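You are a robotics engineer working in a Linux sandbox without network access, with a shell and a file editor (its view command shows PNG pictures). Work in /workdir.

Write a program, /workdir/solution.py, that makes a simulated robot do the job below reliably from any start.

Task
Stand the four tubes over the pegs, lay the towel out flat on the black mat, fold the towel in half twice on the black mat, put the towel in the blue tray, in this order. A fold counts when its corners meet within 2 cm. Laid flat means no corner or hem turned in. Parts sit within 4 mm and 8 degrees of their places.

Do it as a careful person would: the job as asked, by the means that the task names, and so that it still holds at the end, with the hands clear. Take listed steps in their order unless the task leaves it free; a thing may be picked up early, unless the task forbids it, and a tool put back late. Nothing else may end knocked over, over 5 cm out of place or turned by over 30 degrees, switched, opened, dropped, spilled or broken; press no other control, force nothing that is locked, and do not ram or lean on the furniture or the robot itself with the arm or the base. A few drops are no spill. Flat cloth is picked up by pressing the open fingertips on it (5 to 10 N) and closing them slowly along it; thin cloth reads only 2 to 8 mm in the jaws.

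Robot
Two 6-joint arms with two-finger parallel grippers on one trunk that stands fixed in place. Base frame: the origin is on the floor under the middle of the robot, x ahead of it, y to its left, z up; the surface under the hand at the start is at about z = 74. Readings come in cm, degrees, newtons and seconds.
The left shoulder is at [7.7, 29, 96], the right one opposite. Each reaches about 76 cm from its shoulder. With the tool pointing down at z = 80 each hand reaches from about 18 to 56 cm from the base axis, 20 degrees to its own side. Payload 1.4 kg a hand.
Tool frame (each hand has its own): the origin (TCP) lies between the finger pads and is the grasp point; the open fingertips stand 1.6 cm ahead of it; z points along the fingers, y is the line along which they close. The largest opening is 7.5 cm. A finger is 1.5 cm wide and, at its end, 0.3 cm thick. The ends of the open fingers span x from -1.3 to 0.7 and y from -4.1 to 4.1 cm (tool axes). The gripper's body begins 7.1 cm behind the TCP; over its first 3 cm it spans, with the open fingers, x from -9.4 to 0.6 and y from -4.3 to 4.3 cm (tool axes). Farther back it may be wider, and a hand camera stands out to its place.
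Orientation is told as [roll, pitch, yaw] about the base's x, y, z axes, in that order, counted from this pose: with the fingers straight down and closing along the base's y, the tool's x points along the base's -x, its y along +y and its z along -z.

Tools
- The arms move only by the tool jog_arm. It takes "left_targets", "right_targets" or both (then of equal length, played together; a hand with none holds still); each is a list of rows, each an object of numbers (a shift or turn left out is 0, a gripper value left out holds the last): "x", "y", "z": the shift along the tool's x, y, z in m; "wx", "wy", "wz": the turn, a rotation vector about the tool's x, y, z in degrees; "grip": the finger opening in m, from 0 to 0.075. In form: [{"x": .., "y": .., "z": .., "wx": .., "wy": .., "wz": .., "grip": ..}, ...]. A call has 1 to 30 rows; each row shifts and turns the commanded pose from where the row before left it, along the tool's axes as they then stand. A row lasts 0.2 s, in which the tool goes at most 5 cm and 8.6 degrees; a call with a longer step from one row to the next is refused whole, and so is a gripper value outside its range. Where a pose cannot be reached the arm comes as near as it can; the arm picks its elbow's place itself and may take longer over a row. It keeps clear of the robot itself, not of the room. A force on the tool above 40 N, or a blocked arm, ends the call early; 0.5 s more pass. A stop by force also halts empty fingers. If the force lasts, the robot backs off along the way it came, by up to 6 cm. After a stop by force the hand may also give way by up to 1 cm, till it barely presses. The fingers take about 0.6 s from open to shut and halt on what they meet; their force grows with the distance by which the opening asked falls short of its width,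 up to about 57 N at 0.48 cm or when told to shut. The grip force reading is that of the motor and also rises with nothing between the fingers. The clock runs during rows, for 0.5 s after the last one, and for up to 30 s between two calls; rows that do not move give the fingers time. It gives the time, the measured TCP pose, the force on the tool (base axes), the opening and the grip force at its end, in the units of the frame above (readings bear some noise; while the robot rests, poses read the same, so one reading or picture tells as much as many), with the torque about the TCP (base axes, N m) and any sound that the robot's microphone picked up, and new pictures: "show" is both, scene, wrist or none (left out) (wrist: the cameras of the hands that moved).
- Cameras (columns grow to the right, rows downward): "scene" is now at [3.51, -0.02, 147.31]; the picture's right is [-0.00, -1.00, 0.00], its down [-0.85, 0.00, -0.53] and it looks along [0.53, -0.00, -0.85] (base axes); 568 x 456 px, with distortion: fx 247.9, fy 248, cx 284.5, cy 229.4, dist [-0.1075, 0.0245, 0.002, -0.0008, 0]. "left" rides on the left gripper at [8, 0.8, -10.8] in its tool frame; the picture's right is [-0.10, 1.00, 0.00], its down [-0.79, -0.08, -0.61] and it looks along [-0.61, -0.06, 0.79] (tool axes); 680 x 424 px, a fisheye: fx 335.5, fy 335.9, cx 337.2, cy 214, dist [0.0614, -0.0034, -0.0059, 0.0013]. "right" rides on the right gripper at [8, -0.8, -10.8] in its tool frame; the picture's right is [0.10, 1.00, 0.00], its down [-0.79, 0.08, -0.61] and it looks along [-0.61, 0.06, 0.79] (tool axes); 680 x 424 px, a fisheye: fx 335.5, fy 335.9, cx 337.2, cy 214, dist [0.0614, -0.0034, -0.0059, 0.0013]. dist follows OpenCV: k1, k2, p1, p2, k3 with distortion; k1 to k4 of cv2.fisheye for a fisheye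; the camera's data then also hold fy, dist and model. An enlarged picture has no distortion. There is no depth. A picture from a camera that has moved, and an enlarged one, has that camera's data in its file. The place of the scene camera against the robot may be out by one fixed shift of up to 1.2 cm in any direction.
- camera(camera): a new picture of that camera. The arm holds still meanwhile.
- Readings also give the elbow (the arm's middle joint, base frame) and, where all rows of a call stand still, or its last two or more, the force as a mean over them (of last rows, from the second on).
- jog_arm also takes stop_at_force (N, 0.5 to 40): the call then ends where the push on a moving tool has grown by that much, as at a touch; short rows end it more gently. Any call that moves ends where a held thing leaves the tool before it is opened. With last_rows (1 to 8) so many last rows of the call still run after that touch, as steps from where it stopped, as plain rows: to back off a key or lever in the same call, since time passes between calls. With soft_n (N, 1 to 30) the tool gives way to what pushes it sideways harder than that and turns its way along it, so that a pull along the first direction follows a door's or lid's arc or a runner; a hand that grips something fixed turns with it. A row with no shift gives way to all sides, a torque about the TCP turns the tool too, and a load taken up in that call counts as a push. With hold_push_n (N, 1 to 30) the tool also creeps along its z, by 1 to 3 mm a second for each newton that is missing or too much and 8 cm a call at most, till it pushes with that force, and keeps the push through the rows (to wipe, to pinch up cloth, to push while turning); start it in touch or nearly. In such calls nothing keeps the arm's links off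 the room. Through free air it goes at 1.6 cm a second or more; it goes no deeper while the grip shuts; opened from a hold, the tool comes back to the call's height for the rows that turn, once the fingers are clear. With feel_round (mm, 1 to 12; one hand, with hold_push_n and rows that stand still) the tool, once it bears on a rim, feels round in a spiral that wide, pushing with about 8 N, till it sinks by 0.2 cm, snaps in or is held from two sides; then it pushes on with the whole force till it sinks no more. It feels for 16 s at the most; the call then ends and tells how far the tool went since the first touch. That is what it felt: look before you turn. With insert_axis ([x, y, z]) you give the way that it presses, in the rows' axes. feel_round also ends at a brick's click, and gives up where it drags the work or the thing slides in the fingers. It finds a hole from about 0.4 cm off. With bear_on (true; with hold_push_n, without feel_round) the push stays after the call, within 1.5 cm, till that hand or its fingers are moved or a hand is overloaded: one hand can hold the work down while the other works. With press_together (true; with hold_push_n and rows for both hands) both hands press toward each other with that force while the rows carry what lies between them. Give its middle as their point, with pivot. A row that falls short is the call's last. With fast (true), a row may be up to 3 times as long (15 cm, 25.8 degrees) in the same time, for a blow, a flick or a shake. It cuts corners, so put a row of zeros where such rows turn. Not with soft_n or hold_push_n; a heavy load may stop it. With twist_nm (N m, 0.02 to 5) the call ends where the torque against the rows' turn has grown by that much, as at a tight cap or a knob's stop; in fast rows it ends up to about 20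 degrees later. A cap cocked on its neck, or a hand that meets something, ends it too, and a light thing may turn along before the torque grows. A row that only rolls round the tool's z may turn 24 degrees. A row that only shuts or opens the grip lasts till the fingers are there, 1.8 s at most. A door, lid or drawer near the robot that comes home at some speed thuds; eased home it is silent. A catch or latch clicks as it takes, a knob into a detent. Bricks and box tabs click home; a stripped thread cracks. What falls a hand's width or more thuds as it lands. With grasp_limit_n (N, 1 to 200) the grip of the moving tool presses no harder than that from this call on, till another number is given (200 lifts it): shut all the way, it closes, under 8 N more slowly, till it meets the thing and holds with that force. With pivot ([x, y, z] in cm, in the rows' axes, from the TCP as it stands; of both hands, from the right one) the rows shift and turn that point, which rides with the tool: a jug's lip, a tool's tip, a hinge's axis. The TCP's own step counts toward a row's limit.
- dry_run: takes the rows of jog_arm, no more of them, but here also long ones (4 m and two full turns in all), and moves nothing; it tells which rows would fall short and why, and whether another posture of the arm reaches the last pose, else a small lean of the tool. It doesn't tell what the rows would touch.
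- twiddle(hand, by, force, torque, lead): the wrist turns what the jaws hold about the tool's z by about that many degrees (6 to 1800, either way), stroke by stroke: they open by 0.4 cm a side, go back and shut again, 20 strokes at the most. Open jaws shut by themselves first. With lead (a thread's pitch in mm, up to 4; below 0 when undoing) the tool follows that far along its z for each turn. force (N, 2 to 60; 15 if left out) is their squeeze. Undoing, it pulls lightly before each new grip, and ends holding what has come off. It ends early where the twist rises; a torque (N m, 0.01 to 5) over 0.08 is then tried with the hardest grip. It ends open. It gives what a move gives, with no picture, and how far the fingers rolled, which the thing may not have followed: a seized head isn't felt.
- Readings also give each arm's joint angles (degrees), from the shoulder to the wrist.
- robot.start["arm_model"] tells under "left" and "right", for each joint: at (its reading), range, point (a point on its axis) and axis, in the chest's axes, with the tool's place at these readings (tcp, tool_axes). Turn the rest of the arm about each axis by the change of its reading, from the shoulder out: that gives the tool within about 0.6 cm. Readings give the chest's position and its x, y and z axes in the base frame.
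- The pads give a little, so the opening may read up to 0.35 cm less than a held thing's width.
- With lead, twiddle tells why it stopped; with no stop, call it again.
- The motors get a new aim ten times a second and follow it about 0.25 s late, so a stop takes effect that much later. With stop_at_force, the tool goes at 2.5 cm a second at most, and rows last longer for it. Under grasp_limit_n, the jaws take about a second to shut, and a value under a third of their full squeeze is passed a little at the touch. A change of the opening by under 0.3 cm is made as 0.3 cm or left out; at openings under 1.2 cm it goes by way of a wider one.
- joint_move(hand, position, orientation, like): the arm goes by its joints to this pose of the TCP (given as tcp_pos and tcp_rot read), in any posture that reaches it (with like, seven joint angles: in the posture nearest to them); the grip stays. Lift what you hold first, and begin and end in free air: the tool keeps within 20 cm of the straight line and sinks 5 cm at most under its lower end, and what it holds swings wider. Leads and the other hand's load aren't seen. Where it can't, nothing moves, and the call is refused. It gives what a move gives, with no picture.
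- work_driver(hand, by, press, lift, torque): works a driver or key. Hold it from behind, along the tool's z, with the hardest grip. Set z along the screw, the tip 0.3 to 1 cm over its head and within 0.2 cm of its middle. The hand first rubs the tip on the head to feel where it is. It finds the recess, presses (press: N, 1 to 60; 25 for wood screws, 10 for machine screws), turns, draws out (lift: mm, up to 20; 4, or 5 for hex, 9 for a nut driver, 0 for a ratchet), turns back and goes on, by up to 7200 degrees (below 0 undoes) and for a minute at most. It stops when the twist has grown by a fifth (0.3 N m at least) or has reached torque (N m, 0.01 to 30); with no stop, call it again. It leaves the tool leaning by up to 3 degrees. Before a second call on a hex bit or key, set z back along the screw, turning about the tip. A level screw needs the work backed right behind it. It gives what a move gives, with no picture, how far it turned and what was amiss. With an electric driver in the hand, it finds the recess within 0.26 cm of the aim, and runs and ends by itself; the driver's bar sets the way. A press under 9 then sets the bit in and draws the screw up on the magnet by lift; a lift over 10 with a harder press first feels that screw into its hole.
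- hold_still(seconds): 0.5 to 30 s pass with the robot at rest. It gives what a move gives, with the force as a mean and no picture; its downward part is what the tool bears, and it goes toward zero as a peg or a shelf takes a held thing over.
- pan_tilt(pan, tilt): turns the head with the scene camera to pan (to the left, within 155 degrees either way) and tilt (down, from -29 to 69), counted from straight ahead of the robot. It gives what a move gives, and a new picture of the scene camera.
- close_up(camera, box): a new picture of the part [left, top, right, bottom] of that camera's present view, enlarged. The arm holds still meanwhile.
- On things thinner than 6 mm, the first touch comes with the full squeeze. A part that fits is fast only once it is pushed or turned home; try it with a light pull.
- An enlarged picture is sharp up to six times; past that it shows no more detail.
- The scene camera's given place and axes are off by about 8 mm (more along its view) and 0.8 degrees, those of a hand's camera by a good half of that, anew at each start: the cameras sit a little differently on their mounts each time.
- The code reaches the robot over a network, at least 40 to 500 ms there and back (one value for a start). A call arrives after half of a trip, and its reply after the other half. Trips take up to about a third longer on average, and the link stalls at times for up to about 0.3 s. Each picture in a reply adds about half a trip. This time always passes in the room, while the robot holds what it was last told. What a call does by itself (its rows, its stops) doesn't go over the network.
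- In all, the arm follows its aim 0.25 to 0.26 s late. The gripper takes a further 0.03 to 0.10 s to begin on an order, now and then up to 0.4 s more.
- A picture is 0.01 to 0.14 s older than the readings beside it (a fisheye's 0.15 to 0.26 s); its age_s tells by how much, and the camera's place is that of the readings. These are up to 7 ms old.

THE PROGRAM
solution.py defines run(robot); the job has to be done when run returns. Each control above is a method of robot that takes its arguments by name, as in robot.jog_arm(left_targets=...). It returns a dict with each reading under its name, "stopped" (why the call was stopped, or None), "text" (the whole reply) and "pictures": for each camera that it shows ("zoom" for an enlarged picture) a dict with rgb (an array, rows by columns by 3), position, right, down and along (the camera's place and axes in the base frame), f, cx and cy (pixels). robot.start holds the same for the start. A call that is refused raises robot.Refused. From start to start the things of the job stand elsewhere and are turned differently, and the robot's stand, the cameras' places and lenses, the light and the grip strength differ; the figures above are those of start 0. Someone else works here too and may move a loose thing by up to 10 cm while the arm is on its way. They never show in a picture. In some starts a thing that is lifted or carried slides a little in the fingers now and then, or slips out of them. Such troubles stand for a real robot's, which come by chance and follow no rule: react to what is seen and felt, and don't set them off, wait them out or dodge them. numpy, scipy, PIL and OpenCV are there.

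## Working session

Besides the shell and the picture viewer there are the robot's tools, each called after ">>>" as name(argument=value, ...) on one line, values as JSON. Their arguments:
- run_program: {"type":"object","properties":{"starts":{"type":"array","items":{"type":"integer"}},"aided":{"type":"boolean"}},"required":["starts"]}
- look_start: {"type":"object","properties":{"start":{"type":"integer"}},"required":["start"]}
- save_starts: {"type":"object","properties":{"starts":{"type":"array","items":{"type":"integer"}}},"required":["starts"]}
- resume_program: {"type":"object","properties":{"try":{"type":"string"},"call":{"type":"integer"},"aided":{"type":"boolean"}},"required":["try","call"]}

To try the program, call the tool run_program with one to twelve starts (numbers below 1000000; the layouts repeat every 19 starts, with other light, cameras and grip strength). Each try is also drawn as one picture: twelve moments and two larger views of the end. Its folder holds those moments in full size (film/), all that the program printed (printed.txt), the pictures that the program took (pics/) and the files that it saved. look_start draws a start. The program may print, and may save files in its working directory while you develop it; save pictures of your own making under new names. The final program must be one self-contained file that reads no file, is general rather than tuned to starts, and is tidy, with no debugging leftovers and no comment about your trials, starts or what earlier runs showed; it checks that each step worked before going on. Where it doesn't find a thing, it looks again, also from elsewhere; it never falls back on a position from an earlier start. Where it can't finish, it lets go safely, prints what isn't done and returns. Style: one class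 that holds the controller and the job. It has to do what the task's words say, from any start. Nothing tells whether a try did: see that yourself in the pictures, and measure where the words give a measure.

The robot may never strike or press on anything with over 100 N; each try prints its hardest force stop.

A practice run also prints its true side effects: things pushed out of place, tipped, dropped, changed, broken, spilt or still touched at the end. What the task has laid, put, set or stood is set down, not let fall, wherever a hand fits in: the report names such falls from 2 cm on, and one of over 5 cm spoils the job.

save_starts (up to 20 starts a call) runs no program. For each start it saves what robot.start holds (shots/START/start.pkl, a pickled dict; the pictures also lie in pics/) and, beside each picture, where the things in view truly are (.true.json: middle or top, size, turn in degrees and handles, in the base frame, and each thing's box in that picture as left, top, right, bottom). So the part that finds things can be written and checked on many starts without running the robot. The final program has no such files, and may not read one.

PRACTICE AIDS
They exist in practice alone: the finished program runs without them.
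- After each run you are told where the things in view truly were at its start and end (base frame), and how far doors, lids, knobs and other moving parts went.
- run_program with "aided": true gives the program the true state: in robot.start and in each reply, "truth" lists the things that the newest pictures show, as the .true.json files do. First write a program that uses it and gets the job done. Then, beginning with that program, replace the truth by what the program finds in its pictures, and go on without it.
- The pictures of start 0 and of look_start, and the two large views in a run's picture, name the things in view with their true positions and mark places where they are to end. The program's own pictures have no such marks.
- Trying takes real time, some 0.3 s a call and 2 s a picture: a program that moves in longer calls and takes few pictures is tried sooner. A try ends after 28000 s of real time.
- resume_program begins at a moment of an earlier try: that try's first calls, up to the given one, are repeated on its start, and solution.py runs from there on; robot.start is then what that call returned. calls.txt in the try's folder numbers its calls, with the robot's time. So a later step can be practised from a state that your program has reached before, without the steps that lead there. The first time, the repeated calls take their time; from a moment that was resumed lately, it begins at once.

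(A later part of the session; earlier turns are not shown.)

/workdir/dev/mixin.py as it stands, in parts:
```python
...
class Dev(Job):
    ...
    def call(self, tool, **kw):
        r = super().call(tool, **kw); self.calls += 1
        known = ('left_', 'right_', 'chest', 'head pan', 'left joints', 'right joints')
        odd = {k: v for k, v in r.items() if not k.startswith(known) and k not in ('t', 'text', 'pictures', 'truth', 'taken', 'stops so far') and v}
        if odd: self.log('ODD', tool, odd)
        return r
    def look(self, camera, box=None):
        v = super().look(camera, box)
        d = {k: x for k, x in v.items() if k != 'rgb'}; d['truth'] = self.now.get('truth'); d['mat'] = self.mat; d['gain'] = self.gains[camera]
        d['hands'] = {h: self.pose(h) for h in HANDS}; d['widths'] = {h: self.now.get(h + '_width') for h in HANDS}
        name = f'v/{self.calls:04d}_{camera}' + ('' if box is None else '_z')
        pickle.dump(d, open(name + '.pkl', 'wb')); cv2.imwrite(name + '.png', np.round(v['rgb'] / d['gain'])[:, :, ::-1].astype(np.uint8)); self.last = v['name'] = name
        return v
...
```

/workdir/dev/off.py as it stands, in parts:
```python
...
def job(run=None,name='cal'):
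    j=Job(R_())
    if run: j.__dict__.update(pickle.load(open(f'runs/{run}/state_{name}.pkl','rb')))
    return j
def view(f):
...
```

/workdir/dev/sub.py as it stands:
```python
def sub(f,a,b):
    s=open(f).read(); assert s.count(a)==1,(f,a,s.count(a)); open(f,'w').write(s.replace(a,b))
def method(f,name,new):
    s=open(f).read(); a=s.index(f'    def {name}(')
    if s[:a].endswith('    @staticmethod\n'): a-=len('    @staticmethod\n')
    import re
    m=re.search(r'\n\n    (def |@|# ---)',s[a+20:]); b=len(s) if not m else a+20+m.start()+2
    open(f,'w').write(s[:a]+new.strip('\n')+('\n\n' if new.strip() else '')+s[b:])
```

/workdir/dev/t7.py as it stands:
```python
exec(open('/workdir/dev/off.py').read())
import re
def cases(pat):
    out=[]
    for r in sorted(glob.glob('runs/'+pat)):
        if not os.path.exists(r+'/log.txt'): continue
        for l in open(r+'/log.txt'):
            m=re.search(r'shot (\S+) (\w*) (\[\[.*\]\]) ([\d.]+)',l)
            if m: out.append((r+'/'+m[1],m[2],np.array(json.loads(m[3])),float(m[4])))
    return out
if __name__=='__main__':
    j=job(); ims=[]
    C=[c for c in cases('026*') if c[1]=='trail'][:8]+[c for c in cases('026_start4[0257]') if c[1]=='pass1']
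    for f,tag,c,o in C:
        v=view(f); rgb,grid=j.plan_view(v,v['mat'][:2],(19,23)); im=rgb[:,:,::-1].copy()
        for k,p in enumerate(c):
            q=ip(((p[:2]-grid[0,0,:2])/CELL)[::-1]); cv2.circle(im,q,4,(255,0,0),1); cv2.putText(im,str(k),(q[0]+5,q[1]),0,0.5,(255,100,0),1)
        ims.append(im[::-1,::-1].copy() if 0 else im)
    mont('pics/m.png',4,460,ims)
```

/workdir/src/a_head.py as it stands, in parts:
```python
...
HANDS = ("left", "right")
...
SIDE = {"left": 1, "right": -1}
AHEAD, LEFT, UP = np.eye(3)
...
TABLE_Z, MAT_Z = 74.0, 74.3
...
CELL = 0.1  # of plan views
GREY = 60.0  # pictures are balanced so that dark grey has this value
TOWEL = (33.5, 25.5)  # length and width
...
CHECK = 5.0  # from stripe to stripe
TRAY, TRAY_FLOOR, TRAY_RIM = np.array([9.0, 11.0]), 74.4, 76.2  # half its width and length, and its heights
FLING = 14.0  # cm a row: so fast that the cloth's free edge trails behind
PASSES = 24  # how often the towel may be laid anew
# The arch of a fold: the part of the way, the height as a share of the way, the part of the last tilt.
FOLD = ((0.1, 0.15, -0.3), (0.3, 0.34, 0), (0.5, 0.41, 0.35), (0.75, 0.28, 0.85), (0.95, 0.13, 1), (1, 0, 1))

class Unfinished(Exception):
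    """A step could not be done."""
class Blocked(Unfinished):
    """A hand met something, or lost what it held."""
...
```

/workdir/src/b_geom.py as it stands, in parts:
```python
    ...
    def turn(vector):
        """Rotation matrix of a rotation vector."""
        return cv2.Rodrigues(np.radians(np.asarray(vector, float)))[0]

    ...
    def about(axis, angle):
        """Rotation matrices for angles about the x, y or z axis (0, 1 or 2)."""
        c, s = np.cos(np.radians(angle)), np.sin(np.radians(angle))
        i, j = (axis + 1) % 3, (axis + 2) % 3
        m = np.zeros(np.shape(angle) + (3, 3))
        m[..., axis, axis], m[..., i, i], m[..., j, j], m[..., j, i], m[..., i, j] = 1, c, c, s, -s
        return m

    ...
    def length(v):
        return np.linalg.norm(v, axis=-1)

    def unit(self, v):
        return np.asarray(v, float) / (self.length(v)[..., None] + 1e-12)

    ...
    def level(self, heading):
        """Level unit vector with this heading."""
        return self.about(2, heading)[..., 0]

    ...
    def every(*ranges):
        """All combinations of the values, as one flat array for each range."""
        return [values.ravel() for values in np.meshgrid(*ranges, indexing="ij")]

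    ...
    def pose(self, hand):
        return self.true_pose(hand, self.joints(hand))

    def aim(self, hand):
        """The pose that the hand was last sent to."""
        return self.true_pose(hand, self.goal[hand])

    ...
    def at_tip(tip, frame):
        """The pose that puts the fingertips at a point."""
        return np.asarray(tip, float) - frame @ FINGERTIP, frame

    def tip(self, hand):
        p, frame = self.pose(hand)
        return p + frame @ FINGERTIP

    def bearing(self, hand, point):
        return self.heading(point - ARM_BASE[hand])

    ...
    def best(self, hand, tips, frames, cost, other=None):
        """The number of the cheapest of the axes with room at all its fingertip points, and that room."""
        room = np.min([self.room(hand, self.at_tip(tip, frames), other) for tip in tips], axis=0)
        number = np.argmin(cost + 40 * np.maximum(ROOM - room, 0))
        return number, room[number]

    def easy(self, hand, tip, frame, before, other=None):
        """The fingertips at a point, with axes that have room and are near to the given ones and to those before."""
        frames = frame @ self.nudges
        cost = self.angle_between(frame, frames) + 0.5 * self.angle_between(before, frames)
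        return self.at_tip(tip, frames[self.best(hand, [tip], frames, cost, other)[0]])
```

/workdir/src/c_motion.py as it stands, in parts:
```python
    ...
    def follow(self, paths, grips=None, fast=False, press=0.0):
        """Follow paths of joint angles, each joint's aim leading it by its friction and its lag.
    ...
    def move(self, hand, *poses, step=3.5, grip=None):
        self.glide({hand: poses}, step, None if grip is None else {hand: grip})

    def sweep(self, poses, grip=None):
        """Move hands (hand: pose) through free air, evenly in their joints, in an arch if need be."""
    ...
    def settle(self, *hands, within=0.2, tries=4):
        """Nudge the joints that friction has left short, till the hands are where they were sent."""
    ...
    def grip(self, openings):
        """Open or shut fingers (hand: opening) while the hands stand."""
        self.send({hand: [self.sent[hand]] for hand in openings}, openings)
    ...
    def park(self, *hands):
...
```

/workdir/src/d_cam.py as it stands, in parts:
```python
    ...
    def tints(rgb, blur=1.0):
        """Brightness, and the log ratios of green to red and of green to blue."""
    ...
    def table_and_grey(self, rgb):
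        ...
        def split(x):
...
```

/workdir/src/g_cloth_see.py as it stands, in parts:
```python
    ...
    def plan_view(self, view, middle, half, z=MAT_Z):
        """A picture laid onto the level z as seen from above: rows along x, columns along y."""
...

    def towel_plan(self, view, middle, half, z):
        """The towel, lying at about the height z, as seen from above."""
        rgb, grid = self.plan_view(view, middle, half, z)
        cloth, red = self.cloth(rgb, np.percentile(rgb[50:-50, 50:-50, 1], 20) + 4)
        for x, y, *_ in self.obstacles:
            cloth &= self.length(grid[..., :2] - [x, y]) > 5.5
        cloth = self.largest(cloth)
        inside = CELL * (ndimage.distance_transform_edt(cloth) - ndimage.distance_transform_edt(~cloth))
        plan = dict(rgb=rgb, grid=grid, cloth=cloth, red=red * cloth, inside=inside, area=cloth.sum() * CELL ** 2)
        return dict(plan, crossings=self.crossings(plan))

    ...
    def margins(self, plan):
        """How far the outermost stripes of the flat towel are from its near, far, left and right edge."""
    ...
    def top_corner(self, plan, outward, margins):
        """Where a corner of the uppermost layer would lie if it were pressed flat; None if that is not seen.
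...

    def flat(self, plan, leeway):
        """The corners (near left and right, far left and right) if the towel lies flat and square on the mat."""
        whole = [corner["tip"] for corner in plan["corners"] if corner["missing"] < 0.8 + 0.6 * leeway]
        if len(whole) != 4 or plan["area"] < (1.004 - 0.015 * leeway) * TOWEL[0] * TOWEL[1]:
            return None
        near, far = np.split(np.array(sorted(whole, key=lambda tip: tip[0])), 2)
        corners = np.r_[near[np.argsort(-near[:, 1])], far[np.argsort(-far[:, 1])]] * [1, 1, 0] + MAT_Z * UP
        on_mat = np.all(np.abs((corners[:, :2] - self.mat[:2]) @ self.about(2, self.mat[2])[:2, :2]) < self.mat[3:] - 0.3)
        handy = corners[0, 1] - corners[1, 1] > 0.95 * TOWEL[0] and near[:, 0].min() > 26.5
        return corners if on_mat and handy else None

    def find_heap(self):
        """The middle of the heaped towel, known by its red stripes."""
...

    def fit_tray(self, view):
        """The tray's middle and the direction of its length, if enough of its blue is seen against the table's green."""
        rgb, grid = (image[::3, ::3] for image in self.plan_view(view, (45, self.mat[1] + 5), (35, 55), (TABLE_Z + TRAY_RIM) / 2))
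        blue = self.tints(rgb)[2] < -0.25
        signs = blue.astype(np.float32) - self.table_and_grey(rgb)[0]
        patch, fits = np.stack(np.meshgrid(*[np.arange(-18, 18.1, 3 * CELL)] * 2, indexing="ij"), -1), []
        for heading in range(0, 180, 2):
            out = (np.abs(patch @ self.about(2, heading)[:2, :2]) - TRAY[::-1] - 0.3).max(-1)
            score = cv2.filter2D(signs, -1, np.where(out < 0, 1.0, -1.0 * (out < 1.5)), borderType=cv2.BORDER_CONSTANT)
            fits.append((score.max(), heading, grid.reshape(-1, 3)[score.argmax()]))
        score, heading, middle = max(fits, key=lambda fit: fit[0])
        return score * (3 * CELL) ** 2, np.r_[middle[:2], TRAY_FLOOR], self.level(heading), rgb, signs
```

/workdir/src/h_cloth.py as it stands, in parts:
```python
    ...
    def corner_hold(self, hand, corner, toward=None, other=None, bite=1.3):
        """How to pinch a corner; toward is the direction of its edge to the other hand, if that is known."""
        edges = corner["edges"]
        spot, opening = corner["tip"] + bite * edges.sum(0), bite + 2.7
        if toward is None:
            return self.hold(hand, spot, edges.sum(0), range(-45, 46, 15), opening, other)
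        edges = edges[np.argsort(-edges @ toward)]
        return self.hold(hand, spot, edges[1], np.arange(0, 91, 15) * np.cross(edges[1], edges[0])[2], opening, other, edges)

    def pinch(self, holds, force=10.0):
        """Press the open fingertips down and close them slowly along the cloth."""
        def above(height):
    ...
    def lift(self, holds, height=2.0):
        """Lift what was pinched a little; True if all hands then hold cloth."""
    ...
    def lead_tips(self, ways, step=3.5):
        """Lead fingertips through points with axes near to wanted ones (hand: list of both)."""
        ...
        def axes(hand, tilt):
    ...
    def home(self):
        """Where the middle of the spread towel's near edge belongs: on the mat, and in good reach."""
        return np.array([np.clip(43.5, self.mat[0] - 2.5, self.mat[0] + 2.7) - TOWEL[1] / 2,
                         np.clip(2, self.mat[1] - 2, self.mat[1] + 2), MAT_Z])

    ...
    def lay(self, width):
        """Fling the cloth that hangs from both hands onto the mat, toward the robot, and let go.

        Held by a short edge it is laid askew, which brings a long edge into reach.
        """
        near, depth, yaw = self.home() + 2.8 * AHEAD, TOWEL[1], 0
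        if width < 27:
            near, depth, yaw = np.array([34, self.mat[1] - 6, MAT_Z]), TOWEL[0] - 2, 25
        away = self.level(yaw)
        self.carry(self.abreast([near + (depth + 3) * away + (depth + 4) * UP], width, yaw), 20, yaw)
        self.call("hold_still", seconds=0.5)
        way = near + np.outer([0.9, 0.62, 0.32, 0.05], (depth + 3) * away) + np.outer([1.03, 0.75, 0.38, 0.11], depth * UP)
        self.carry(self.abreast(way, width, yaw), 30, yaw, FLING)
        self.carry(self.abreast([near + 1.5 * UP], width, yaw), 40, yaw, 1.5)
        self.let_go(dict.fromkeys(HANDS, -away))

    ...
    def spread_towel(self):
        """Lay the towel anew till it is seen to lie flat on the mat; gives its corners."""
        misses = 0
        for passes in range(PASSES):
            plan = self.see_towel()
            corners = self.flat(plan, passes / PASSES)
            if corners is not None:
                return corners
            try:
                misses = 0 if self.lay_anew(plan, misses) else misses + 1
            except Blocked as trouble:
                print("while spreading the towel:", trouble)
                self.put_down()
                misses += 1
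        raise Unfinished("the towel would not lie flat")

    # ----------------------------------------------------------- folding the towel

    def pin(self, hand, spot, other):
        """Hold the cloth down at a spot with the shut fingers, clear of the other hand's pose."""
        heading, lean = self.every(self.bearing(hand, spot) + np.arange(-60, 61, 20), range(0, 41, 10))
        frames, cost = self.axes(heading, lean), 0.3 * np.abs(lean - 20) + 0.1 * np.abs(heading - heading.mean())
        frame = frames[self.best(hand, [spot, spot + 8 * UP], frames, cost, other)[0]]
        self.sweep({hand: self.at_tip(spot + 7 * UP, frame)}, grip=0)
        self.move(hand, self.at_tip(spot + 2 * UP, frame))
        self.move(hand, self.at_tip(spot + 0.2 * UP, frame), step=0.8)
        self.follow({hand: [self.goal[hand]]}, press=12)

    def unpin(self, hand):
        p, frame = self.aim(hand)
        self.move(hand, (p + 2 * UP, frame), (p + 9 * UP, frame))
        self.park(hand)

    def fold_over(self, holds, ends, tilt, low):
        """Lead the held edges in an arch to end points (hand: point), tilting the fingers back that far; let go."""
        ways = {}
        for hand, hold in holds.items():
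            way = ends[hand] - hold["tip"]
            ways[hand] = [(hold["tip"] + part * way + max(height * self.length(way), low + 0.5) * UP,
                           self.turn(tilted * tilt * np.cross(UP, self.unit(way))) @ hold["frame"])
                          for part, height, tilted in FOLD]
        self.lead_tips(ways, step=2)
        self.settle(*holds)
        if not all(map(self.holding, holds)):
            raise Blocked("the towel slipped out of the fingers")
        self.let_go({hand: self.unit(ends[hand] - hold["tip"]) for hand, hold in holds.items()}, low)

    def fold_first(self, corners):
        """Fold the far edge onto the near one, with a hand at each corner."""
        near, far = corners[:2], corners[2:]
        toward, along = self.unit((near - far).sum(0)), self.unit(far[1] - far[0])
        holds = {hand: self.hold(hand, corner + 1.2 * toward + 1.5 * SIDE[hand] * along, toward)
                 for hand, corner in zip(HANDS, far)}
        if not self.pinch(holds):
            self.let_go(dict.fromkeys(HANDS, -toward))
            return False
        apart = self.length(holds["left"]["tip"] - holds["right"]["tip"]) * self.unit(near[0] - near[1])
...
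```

View /workdir/pics/m.png

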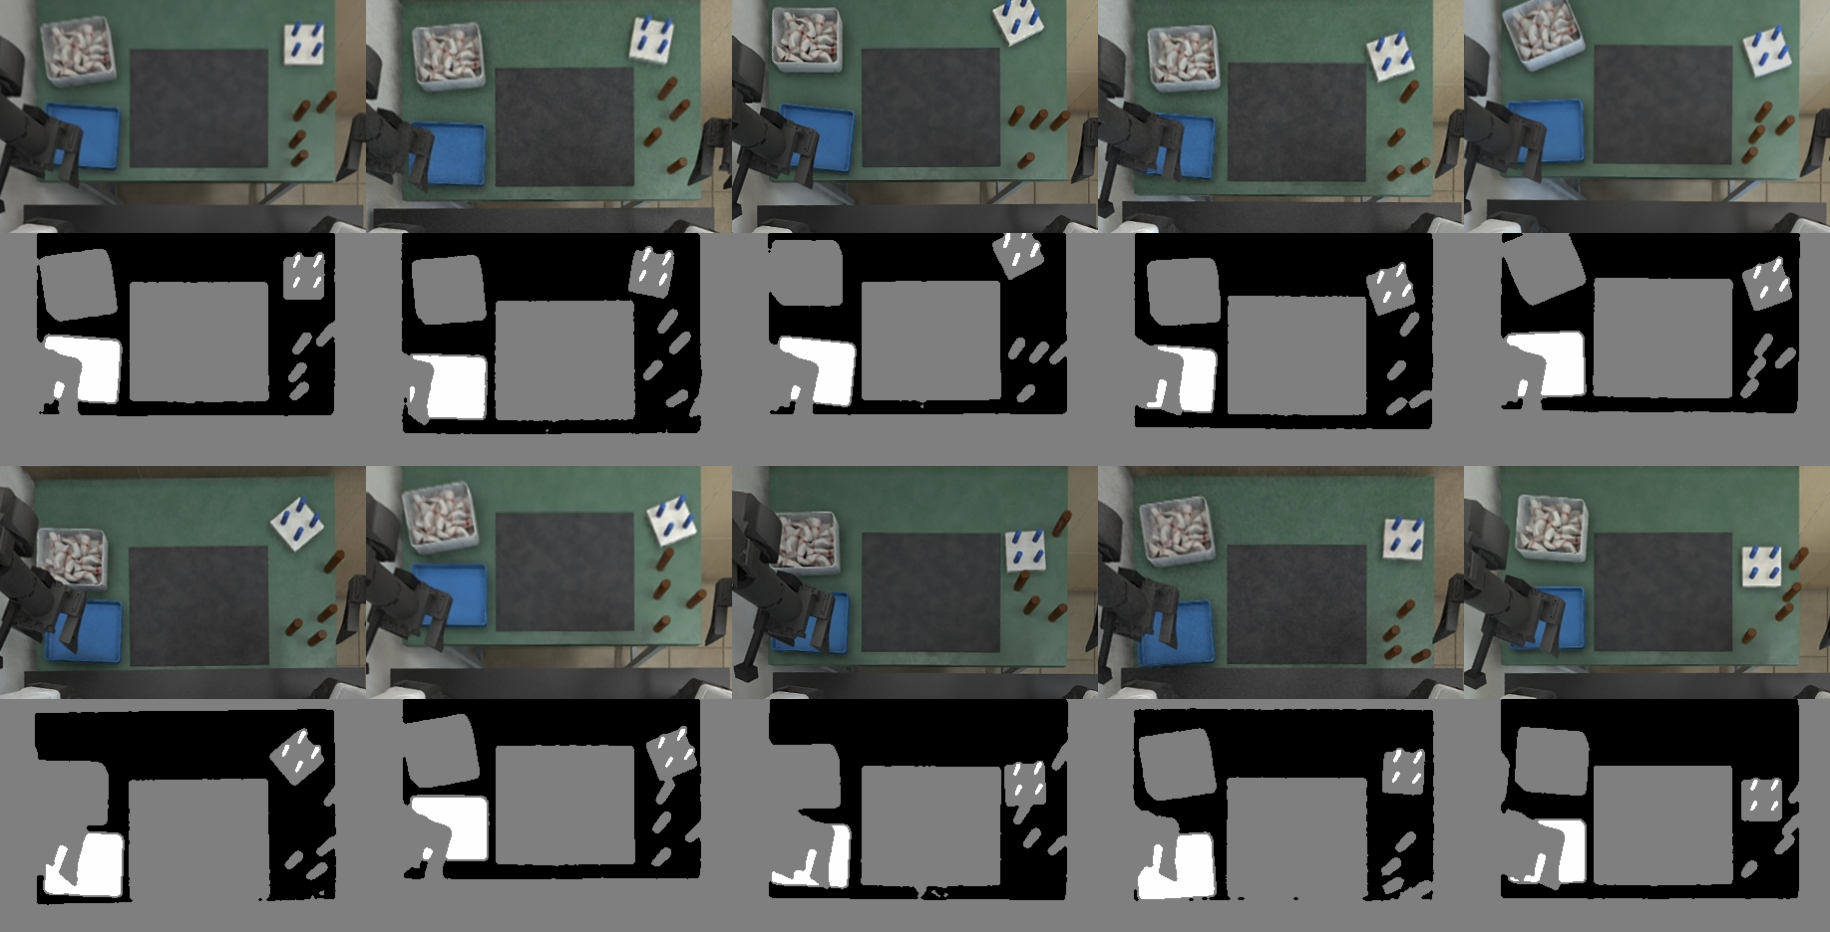

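```bash
cd /workdir && python3 - <<'E'
import sys; sys.path.insert(0,'dev')
from sub import *
f='src/g_cloth_see.py'
method(f,'fit_tray','''
    def fit_tray(self, view):
        """The middle of the tray's floor and the direction of its length; None if too little of its blue is seen."""
        rgb, grid = (image[::3, ::3] for image in self.plan_view(view, (45, self.mat[1] + 5), (35, 55), (TABLE_Z + TRAY_RIM) / 2))
        signs = (self.tints(rgb)[2] < -0.25).astype(np.float32) - self.table_and_grey(rgb)[0]
        patch, fits = np.stack(np.meshgrid(*[np.arange(-18, 18.1, 3 * CELL)] * 2, indexing="ij"), -1), []
        for heading in range(0, 180, 2):
            out = (np.abs(patch @ self.about(2, heading)[:2, :2]) - TRAY - 0.3).max(-1)
            score = cv2.filter2D(signs, -1, np.where(out < 0, 1.0, -1.0 * (out < 1.5)), borderType=cv2.BORDER_CONSTANT)
            fits.append((score.max() * (3 * CELL) ** 2, heading, grid.reshape(-1, 3)[score.argmax()]))
        score, heading, middle = max(fits, key=lambda fit: fit[0])
        return (np.r_[middle[:2], TRAY_FLOOR], self.level(heading)) if score > 150 else None

    def find_tray(self):
        """Look for the tray from the head, then from the left hand, till it is seen."""
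        tray = self.fit_tray(self.look("scene"))
        for x in (30, 42):
            if tray is None:
                self.sweep({"left": (np.array([x, self.mat[1] + 25, TABLE_Z + 24]), self.axes())}, grip=7.5)
                self.call("hold_still", seconds=0.5)
                tray = self.fit_tray(self.look("left")) or self.fit_tray(self.look("scene"))
        if tray is None:
            raise Unfinished("the tray was not found")
        return tray

    def see_from_hand(self, hand, middle, half, z):
        """The plan view of the towel about a point, as a hand's camera sees it from above."""
        spot = np.r_[middle[:2], TABLE_Z + 17]
        self.sweep({hand: self.easy(hand, spot, self.axes(), self.axes())}, grip=7.5)
        self.call("hold_still", seconds=0.5)
        return self.towel_plan(self.look(hand), middle, half, z, GREY)
''')
sub(f,'''    def towel_plan(self, view, middle, half, z):
        """The towel, lying at about the height z, as seen from above."""
        rgb, grid = self.plan_view(view, middle, half, z)
        cloth, red = self.cloth(rgb, np.percentile(rgb[50:-50, 50:-50, 1], 20) + 4)''','''    def towel_plan(self, view, middle, half, z, dark=None):
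        """The towel, lying at about the height z, as seen from above; dark is the mat's brightness, if it is not in view."""
        rgb, grid = self.plan_view(view, middle, half, z)
        cloth, red = self.cloth(rgb, dark or np.percentile(rgb[50:-50, 50:-50, 1], 20) + 4)''')
method(f,'flat','''
    def flat(self, plan, leeway):
        """The corners (near left and right, far left and right) if the towel lies flat and square on the mat."""
        whole = [corner["tip"] for corner in plan["corners"] if corner["missing"] < 0.6 + 0.5 * leeway]
        if len(whole) != 4 or plan["area"] < (0.985 - 0.01 * leeway) * TOWEL[0] * TOWEL[1]:
            return None
        near, far = np.split(np.array(sorted(whole, key=lambda tip: tip[0])), 2)
        corners = np.r_[near[np.argsort(-near[:, 1])], far[np.argsort(-far[:, 1])]] * [1, 1, 0] + MAT_Z * UP
        on_mat = np.all(np.abs((corners[:, :2] - self.mat[:2]) @ self.about(2, self.mat[2])[:2, :2]) < self.mat[3:] - 0.6)
        sides = np.r_[corners[::2, 1] - corners[1::2, 1] - TOWEL[0], corners[2:, 0] - corners[:2, 0] - TOWEL[1]]
        return corners if on_mat and sides.min() > -1.4 - leeway and near[:, 0].min() > 27.5 - leeway else None
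''')
sub('src/a_head.py','np.array([9.0, 11.0]), 74.4, 76.2  # half its width and length','np.array([11.0, 9.0]), 74.4, 76.2  # half its length and width')
f='src/h_cloth.py'
method(f,'hold','''
    def hold(self, hand, edge, inward, deep, out, dip=1.5, offs=(0, -10, 10), other=None, edges=None):
        """How to pinch the cloth at a point of its edge: one fingertip lands that deep inward, the other that far out.

        dip is the tilt that lets both touch, and offs are the turns that the pinch may have.  edges, at a
        corner, are the directions of the edge that is to be stretched between the hands and of the other one.
        """
        off, flip, lean = self.every(offs, (90, -90), range(-30, 61, 10))
        heading = self.heading(inward) + off
        inward = self.level(heading)
        frames = Rotation.from_rotvec(dip * np.cross(inward, UP), degrees=True).as_matrix() @ self.axes(heading + flip, lean)
        tips = np.r_[edge[:2], MAT_Z + (deep + out) / 2 * np.radians(dip - 1.5)] + (deep - out) / 2 * inward
        cost = 0.3 * np.abs(lean) + 0.4 * np.abs(off) - 5 * self.level(heading + flip) @ self.level(self.bearing(hand, edge))
        if edges is not None:
            cost += 30 * (frames[..., 0] @ (edges[0] - edges[1]) > 0)
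        i, room = self.best(hand, [tips, tips + 7 * UP], frames, cost, other)
        tab = None if edges is None else edges @ self.turn(90 * np.cross(inward[i], UP)) @ frames[i]
        return dict(tip=tips[i], frame=frames[i], room=room, opening=deep + out, inward=inward[i], tab=tab)
''')
sub(f,'''        spot, opening = corner["tip"] + bite * edges.sum(0), bite + 2.7
        if toward is None:
            return self.hold(hand, spot, edges.sum(0), range(-45, 46, 15), opening, other)
        edges = edges[np.argsort(-edges @ toward)]
        return self.hold(hand, spot, edges[1], np.arange(0, 91, 15) * np.cross(edges[1], edges[0])[2], opening, other, edges)
''','''        spot = corner["tip"] + bite * edges.sum(0)
        if toward is None:
            return self.hold(hand, spot, edges.sum(0), 1.3, bite + 1.4, offs=range(-45, 46, 15), other=other)
        edges = edges[np.argsort(-edges @ toward)]
        offs = np.arange(0, 91, 15) * np.cross(edges[1], edges[0])[2]
        return self.hold(hand, spot, edges[1], 1.3, bite + 1.4, offs=offs, other=other, edges=edges)
''')
method(f,'let_go','''
    def let_go(self, outward, low=0.4, fall=0.3):
        """Open the fingers a little and stroke the pinched edges flat, outward (hand: direction), and park.

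        The strokes end that low, and begin by fall higher.
        """
        self.grip(dict.fromkeys(outward, 1.5))
        ways = {}
        for hand, out in outward.items():
            start, frame = np.r_[self.tip(hand)[:2], MAT_Z], self.aim(hand)[1]
            strokes = ((0.4, low + fall), (1.5, low + 0.7 * fall), (2.5, low + 0.2 * fall), (3.7, low), (4, 3.5), (2.5, 10))
            ways[hand] = [(start + far * out + height * UP, frame) for far, height in strokes]
            self.tabs.pop(hand, None)
        self.lead_tips({hand: way[:-1] for hand, way in ways.items()}, step=1.4)
        self.lead_tips({hand: way[-1:] for hand, way in ways.items()})
        self.park(*outward)
''')
sub(f,"self.let_go(dict.fromkeys(HANDS, -away))","self.let_go({hand: self.level(yaw + 180 - 30 * SIDE[hand]) for hand in HANDS}, fall=0.1)")
sub(f,"self.home() + 2.8 * AHEAD, TOWEL[1], 0","self.home() + 2.2 * AHEAD, TOWEL[1], 0")
sub(f,"np.clip(43.5, self.mat[0] - 2.5, self.mat[0] + 2.7)","np.clip(44.5, self.mat[0] - 1.5, self.mat[0] + 2.9)")
s=open(f).read(); s=s[:s.index('    # ----------------------------------------------------------- folding the towel')]; open(f,'w').write(s.rstrip('\n')+'\n')
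open('src/i_fold.py','w').write('''
    # ----------------------------------------------------------- folding the towel

    def touch(self, hand, spot, force, other=None):
        """Press the shut fingertips onto the cloth at a spot, as upright as there is room, clear of the other hand's pose."""
        heading, lean = self.every(self.bearing(hand, spot) + np.arange(-90, 91, 15), range(-10, 41, 10))
        frames, cost = self.axes(heading, lean), 0.5 * np.abs(lean) + 0.1 * np.abs(heading - heading.mean())
        frame = frames[self.best(hand, [spot, spot + 8 * UP], frames, cost, other)[0]]
        self.sweep({hand: self.at_tip(spot + 7 * UP, frame)}, grip=0)
        self.move(hand, self.at_tip(spot + 2 * UP, frame), step=2.5)
        self.settle(hand)
        self.move(hand, self.at_tip(spot, frame), step=0.7)
        self.follow({hand: [self.goal[hand]]}, press=force)

    def withdraw(self, hand):
        p, frame = self.aim(hand)
        self.move(hand, (p + 2 * UP, frame), step=1)
        self.move(hand, (p + 9 * UP, frame))

    def fold_over(self, holds, ways, tilt, bulge=0.0):
        """Lead the held edges in an arch over their ways (hand: start and end), tilting the fingers back that far.

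        bulge is how far the arch leans away from the robot.
        """
        arches = {}
        for hand, (start, end) in ways.items():
            way = end - start
            arches[hand] = [(start + part * way + max(height * self.length(way), 1.35) * UP + bulging * bulge * AHEAD,
                             self.turn(tilted * tilt * np.cross(UP, self.unit(way))) @ holds[hand]["frame"])
                            for part, height, bulging, tilted in FOLD]
        self.lead_tips(arches, step=2)
        self.settle(*holds)
        if not all(map(self.holding, holds)):
            raise Blocked("the towel slipped out of the fingers")

    def fold_first(self, corners):
        """Fold the far edge onto the near one, with a hand at each corner."""
        near, far = corners[:2], corners[2:]
        toward, along = self.unit((near - far).sum(0)), self.unit(far[1] - far[0])
        holds = {hand: self.hold(hand, corner + 1.5 * SIDE[hand] * along, toward, 2.5, 1) for hand, corner in zip(HANDS, far)}
        self.pinch(holds)
        if not self.lift(holds):
            self.let_go(dict.fromkeys(HANDS, -toward))
            return False
        across = self.length(holds["left"]["tip"] - holds["right"]["tip"]) / 2 * self.unit(near[0] - near[1])
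        ends = {hand: near.mean(0) + SIDE[hand] * across - self.P["short"] * toward for hand in HANDS}
        self.fold_over(holds, {hand: (holds[hand]["tip"], ends[hand]) for hand in HANDS}, 30)
        self.let_go(dict.fromkeys(HANDS, toward), self.P["low1"])
        return True

    def fold_second(self, left, right):
        """Fold the left end onto the right one, given the corners at both, while the right hand holds the towel down."""
        along = self.unit(right - left)
        edge = left + 1.3 * np.cross(UP, along)
        holds = {"left": self.hold("left", edge, along, 4.2, 0.8, 4.5, offs=[0])}
        self.touch("right", edge + 27 * along + 0.3 * UP, 12, self.at_tip(holds["left"]["tip"], holds["left"]["frame"]))
        self.pinch(holds)
        start = np.r_[self.tip("left")[:2], MAT_Z]
        held = self.lift(holds, 1.5)
        self.withdraw("right")
        self.park("right")
        if not held:
            self.let_go({"left": -along}, low=0.8)
            return False
        end = right + (start - left) - (2 * (start - left) @ along + self.P["extra"]) * along
        self.fold_over(holds, {"left": (start, end)}, 20, 5)
        self.let_go({"left": along}, 1.1, 0.8)
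        return True

    # ------------------------------------------------------ the towel into the tray

    def draw_into_tray(self, plan):
        """Pinch the folded towel in the middle of its last fold, and draw it over the rim into the tray."""
        middle, along = self.find_tray()
        points = plan["grid"][plan["cloth"]]
        points = points[np.abs(points[:, 0] - np.percentile(points[:, 0], (2, 98)).mean()) < 1]
        holds = {"left": self.hold("left", points[points[:, 1].argmax()], -LEFT, self.P["deep"], self.P["out"], self.P["dip"], offs=[0])}
        self.pinch(holds, self.P["force"])
        if not self.lift(holds):
            self.let_go({"left": LEFT}, low=1.2)
            return None

        def over(way):
            frame = self.about(2, self.heading(along) - 90) @ holds["left"]["frame"]
            return [(middle + far * along + height * UP, frame) for far, height in way]

        self.lead_tips({"left": [(self.tip("left") + [0, 3, 2], holds["left"]["frame"]), *over([(-17, 6)])]}, step=2)
        self.call("hold_still", seconds=0.5)
        middle, along = self.fit_tray(self.look("left")) or (middle, along)
        self.lead_tips({"left": over([(-14, 6), (-3, 6), (4.3, 4.8), (6.3, 1.3)])}, step=2)
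        self.grip({"left": 2.5})
        self.tabs.pop("left")
        self.withdraw("left")
        return middle, along
''')
sub('src/a_head.py','''# The arch of a fold: the part of the way, the height as a share of the way, the part of the last tilt.
FOLD = ((0.1, 0.15, -0.3), (0.3, 0.34, 0), (0.5, 0.41, 0.35), (0.75, 0.28, 0.85), (0.95, 0.13, 1), (1, 0, 1))''',
'''# The arch of a fold: the part of the way, the height as a share of the way, the parts of the bulge and of the last tilt.
FOLD = ((0.1, 0.15, 0.33, -0.3), (0.3, 0.34, 1, 0), (0.5, 0.4, 1, 0.35), (0.73, 0.27, 1, 0.85), (0.91, 0.11, 0.35, 1), (1, 0, 0, 1))''')
sub('src/h_cloth.py','''            corners = self.flat(plan, passes / PASSES)
            if corners is not None:
                return corners
''','''            corners = self.flat(plan, passes / PASSES)
            if corners is not None:
                return plan, corners
''')
E
cat > dev/t32.py <<'E'
exec(open('/workdir/dev/t7.py').read().split("if __name__")[0])
n=0
for f,tag,c,o in cases('065*')+cases('108*'):
    if tag!='see' or o<0.94: continue
    v=view(f); j=job(); j.mat=v['mat']
    plan=j.towel_plan(v,j.mat[:2]+[3,0],j.mat[3:]+[6,2.5],MAT_Z+0.3); plan['corners']=j.corners(plan)
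    ok=[j.flat(plan,l) is not None for l in (0.2,0.6)]; m=np.array(j.margins(plan)); E=[]
    for a,b in ((0,2),(0,3),(1,2),(1,3)):
        out=np.array([-AHEAD,AHEAD,LEFT,-LEFT])[[a,b]]; t=j.top_corner(plan,out,m[[a,b]]); k=np.argmax(c@out.sum(0)); E.append(((t-c[k])@out.T).round(1).tolist())
    print(n,f[10:16],o,round(plan['area']),np.int8(ok),len(plan['crossings']),m.round(1),E); n+=1
E
python3 dev/t32.py | sed 's/, /,/g'
```

```text
0 tart38 0.98 835 [0 0] 35 [3.2 2.4 1.5 2.3] [[5.0,5.2],[5.1,5.1],[6.3,6.5],[1.8,1.6]]
1 tart39 0.96 831 [0 0] 35 [2.4 3.4 1.6 2.4] [[-0.2,-0.0],[-0.2,0.4],[0.0,0.2],[0.3,-0.2]]
2 tart39 1.0 847 [1 1] 35 [3.  2.6 1.5 2.4] [[0.4,5.7],[0.1,0.1],[5.2,4.9],[0.5,0.2]]
3 tart39 0.99 844 [1 1] 35 [2.4 3.2 1.6 2.4] [[5.1,5.4],[-0.2,0.9],[0.3,0.3],[0.3,-0.1]]
4 tart39 1.0 849 [1 1] 35 [3.  2.4 1.5 2.3] [[5.0,5.1],[0.2,-0.2],[5.3,5.1],[0.1,0.3]]
5 tart39 0.99 853 [1 1] 35 [2.4 3.2 1.6 2.4] [[4.6,5.6],[0.1,0.6],[0.2,0.1],[0.3,-0.3]]
6 tart40 0.98 830 [0 0] 35 [3.  2.7 1.6 2.4] [[4.9,5.3],[5.7,5.9],[5.1,5.2],[0.4,-0.1]]
7 tart40 0.99 844 [1 1] 35 [2.4 3.2 1.6 2.4] [[5.8,5.1],[6.6,6.2],[-5.4,6.4],[0.1,-0.1]]
8 tart40 1.0 850 [1 1] 35 [3.1 2.6 1.6 2.4] [[5.3,5.2],[5.1,4.9],[5.3,5.2],[0.5,0.2]]
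9 tart40 0.99 839 [0 1] 35 [2.3 3.2 1.6 2.4] [[5.7,4.9],[6.0,6.3],[-5.1,6.6],[0.0,-0.3]]
10 tart40 1.0 850 [0 0] 35 [3.2 2.4 1.6 2.4] [[5.6,5.7],[5.3,5.0],[5.1,5.3],[1.1,1.2]]
11 tart40 0.98 822 [0 0] 35 [2.3 3.2 1.6 2.3] [[5.7,5.5],[5.9,6.1],[0.8,0.6],[0.1,-0.2]]
12 tart40 0.99 845 [0 0] 35 [3.2 2.4 1.6 2.4] [[5.3,5.2],[5.5,4.9],[5.1,5.1],[0.8,1.0]]
13 tart40 0.99 843 [0 0] 35 [1.8 3.2 1.6 2.4] [[6.2,5.3],[5.8,1.4],[0.1,5.5],[0.1,-0.1]]
14 tart40 1.0 857 [0 1] 35 [3.2 2.4 1.6 2.4] [[5.0,5.7],[5.8,5.1],[5.4,5.1],[0.3,0.5]]
15 tart41 0.99 847 [0 0] 35 [2.4 3.2 1.6 2.4] [[-0.0,-0.1],[-3.3,1.9],[-0.1,0.0],[0.1,0.1]]
16 tart41 0.99 845 [0 0] 35 [2.4 3.4 1.6 2.3] [[-0.0,-0.1],[1.7,1.6],[1.5,0.3],[0.3,-0.1]]
17 tart41 0.95 805 [0 0] 35 [3.  2.7 1.6 2.4] [[6.8,4.0],[-0.4,0.3],[4.4,5.5],[0.4,1.0]]
18 tart41 0.99 843 [1 1] 35 [2.2 3.2 1.6 2.3] [[4.5,5.1],[0.5,1.0],[0.6,0.2],[0.3,0.2]]
19 tart41 0.94 789 [0 0] 35 [2.6 2.7 1.6 2.4] [[2.7,5.3],[-0.2,-0.1],[4.9,5.3],[0.8,0.7]]
20 tart41 0.99 840 [0 1] 35 [2.3 3.2 1.6 2.3] [[5.0,5.3],[0.5,0.9],[5.9,5.1],[-0.2,-0.3]]
21 tart42 0.97 829 [0 0] 34 [3.2 2.6 1.6 2.3] [[4.3,6.2],[-0.1,-0.2],[5.5,5.1],[0.5,0.1]]
22 tart42 0.96 816 [0 0] 30 [2.2 3.2 1.6 2.4] [[5.0,5.4],[5.8,5.4],[5.9,6.2],[-0.2,0.1]]
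23 tart42 0.96 819 [0 0] 34 [3.2 2.6 1.6 2.4] [[5.9,6.0],[5.6,5.2],[5.6,5.4],[0.4,0.4]]
24 tart42 0.98 833 [0 0] 35 [2.2 3.4 1.6 2.3] [[5.3,5.8],[6.0,4.9],[-5.1,7.1],[0.2,-0.2]]
25 tart42 0.99 834 [0 0] 35 [3.  2.6 1.5 2.4] [[6.0,5.7],[5.7,5.3],[5.3,5.4],[0.6,0.3]]
26 tart42 1.0 842 [0 0] 35 [2.2 3.2 1.5 2.4] [[5.7,5.2],[5.5,5.8],[6.0,6.2],[0.2,0.0]]
27 tart42 1.0 842 [0 0] 35 [2.2 3.2 1.5 2.4] [[5.6,4.9],[5.8,5.1],[-4.4,7.5],[0.2,0.1]]
28 tart42 0.95 811 [0 0] 34 [3.  2.6 1.6 2.4] [[6.0,6.5],[5.9,5.5],[5.3,5.2],[0.6,0.1]]
29 tart42 0.97 826 [0 0] 35 [2.1 3.2 1.6 2.4] [[4.9,5.1],[6.0,5.3],[1.2,2.0],[0.3,0.1]]
30 tart43 0.98 853 [0 1] 35 [2.5 3.2 1.6 2.4] [[0.1,0.1],[-0.0,0.8],[0.8,-0.0],[0.2,0.0]]
31 tart44 0.98 842 [1 1] 35 [2.4 3.4 2.2 1.6] [[5.0,5.3],[0.2,0.2],[5.5,5.2],[1.9,1.5]]
32 tart44 0.96 822 [0 0] 35 [2.4 3.2 2.2 1.5] [[5.7,6.2],[5.0,5.3],[5.2,5.3],[1.8,1.5]]
33 tart44 0.98 833 [0 0] 35 [2.8 2.4 2.2 1.6] [[4.8,4.9],[5.1,5.9],[0.7,0.7],[0.2,-0.1]]
34 tart45 0.99 840 [0 1] 35 [3.2 2.7 1.6 2.4] [[0.7,0.1],[0.1,0.2],[0.7,0.0],[5.3,5.7]]
35 tart45 0.99 844 [1 1] 35 [2.3 3.4 1.6 2.4] [[-0.1,-0.1],[1.1,0.4],[0.5,-0.0],[5.4,5.3]]
36 tart45 1.0 854 [1 1] 35 [3.1 2.6 1.6 2.4] [[0.6,-0.0],[0.1,-0.1],[0.2,-0.3],[0.5,0.4]]
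37 tart46 0.98 859 [0 0] 35 [2.4 3.4 1.6 2.3] [[4.8,5.7],[-0.3,0.5],[-4.1,6.1],[0.3,-0.1]]
38 tart46 1.0 863 [0 0] 35 [3.2 2.7 1.6 2.4] [[0.8,5.6],[-0.1,0.1],[5.2,5.6],[0.5,0.5]]
39 tart46 1.0 863 [0 0] 35 [2.4 3.2 1.5 2.4] [[5.0,5.2],[-0.3,0.7],[0.3,0.2],[0.2,0.0]]
40 tart47 0.98 841 [1 1] 35 [3.1 2.6 1.5 2.4] [[0.1,0.1],[-0.0,-0.2],[0.3,-0.1],[0.2,0.1]]
41 tart47 0.99 839 [0 1] 35 [2.2 3.2 1.6 2.4] [[-0.1,0.2],[-4.4,6.0],[0.3,0.1],[5.4,4.9]]
42 tart47 0.99 844 [0 0] 35 [2.4 3.4 1.6 2.3] [[0.2,0.1],[-4.3,6.0],[0.9,0.2],[5.5,5.0]]
43 tart47 0.99 842 [0 0] 35 [2.4 3.2 1.6 2.4] [[0.2,-0.0],[0.6,0.5],[1.1,0.1],[5.9,5.2]]
44 tart47 1.0 859 [1 1] 35 [3.2 2.6 1.6 2.4] [[0.4,0.2],[0.3,-0.4],[0.3,0.1],[1.0,0.2]]
45 tart45 1.0 854 [1 1] 35 [3.1 2.6 1.6 2.4] [[0.6,-0.0],[0.1,-0.1],[0.2,-0.3],[0.5,0.3]]
46 tart45 1.0 850 [1 1] 35 [2.2 3.4 1.6 2.4] [[0.3,0.1],[1.7,0.6],[0.4,0.1],[5.7,4.5]]
47 tart45 0.97 835 [0 0] 35 [2.9 2.6 1.6 2.4] [[0.9,-0.0],[-0.0,0.0],[0.6,0.1],[0.6,0.2]]
48 tart45 0.99 849 [1 1] 35 [2.2 3.4 1.5 2.4] [[1.5,0.3],[1.8,0.7],[0.4,-0.1],[5.8,4.9]]
49 tart45 0.99 848 [1 1] 35 [3.3 2.4 1.6 2.4] [[1.2,0.1],[0.4,-0.3],[0.7,-0.1],[0.6,0.2]]
50 tart45 1.0 850 [1 1] 35 [2.2 3.2 1.6 2.4] [[0.9,0.1],[1.1,0.4],[0.4,0.1],[0.3,-0.4]]
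51 tart45 1.0 851 [1 1] 35 [3.2 2.6 1.6 2.4] [[-3.7,0.4],[0.0,-0.1],[0.4,-0.1],[0.6,0.1]]
52 tart45 0.99 838 [0 0] 35 [2.  3.4 1.5 2.4] [[0.5,-0.2],[1.3,0.6],[0.5,-0.0],[5.4,5.0]]
53 tart45 1.0 853 [0 1] 35 [3.3 2.4 1.6 2.4] [[-3.6,0.3],[0.5,-0.2],[0.4,-0.1],[0.3,0.2]]
```

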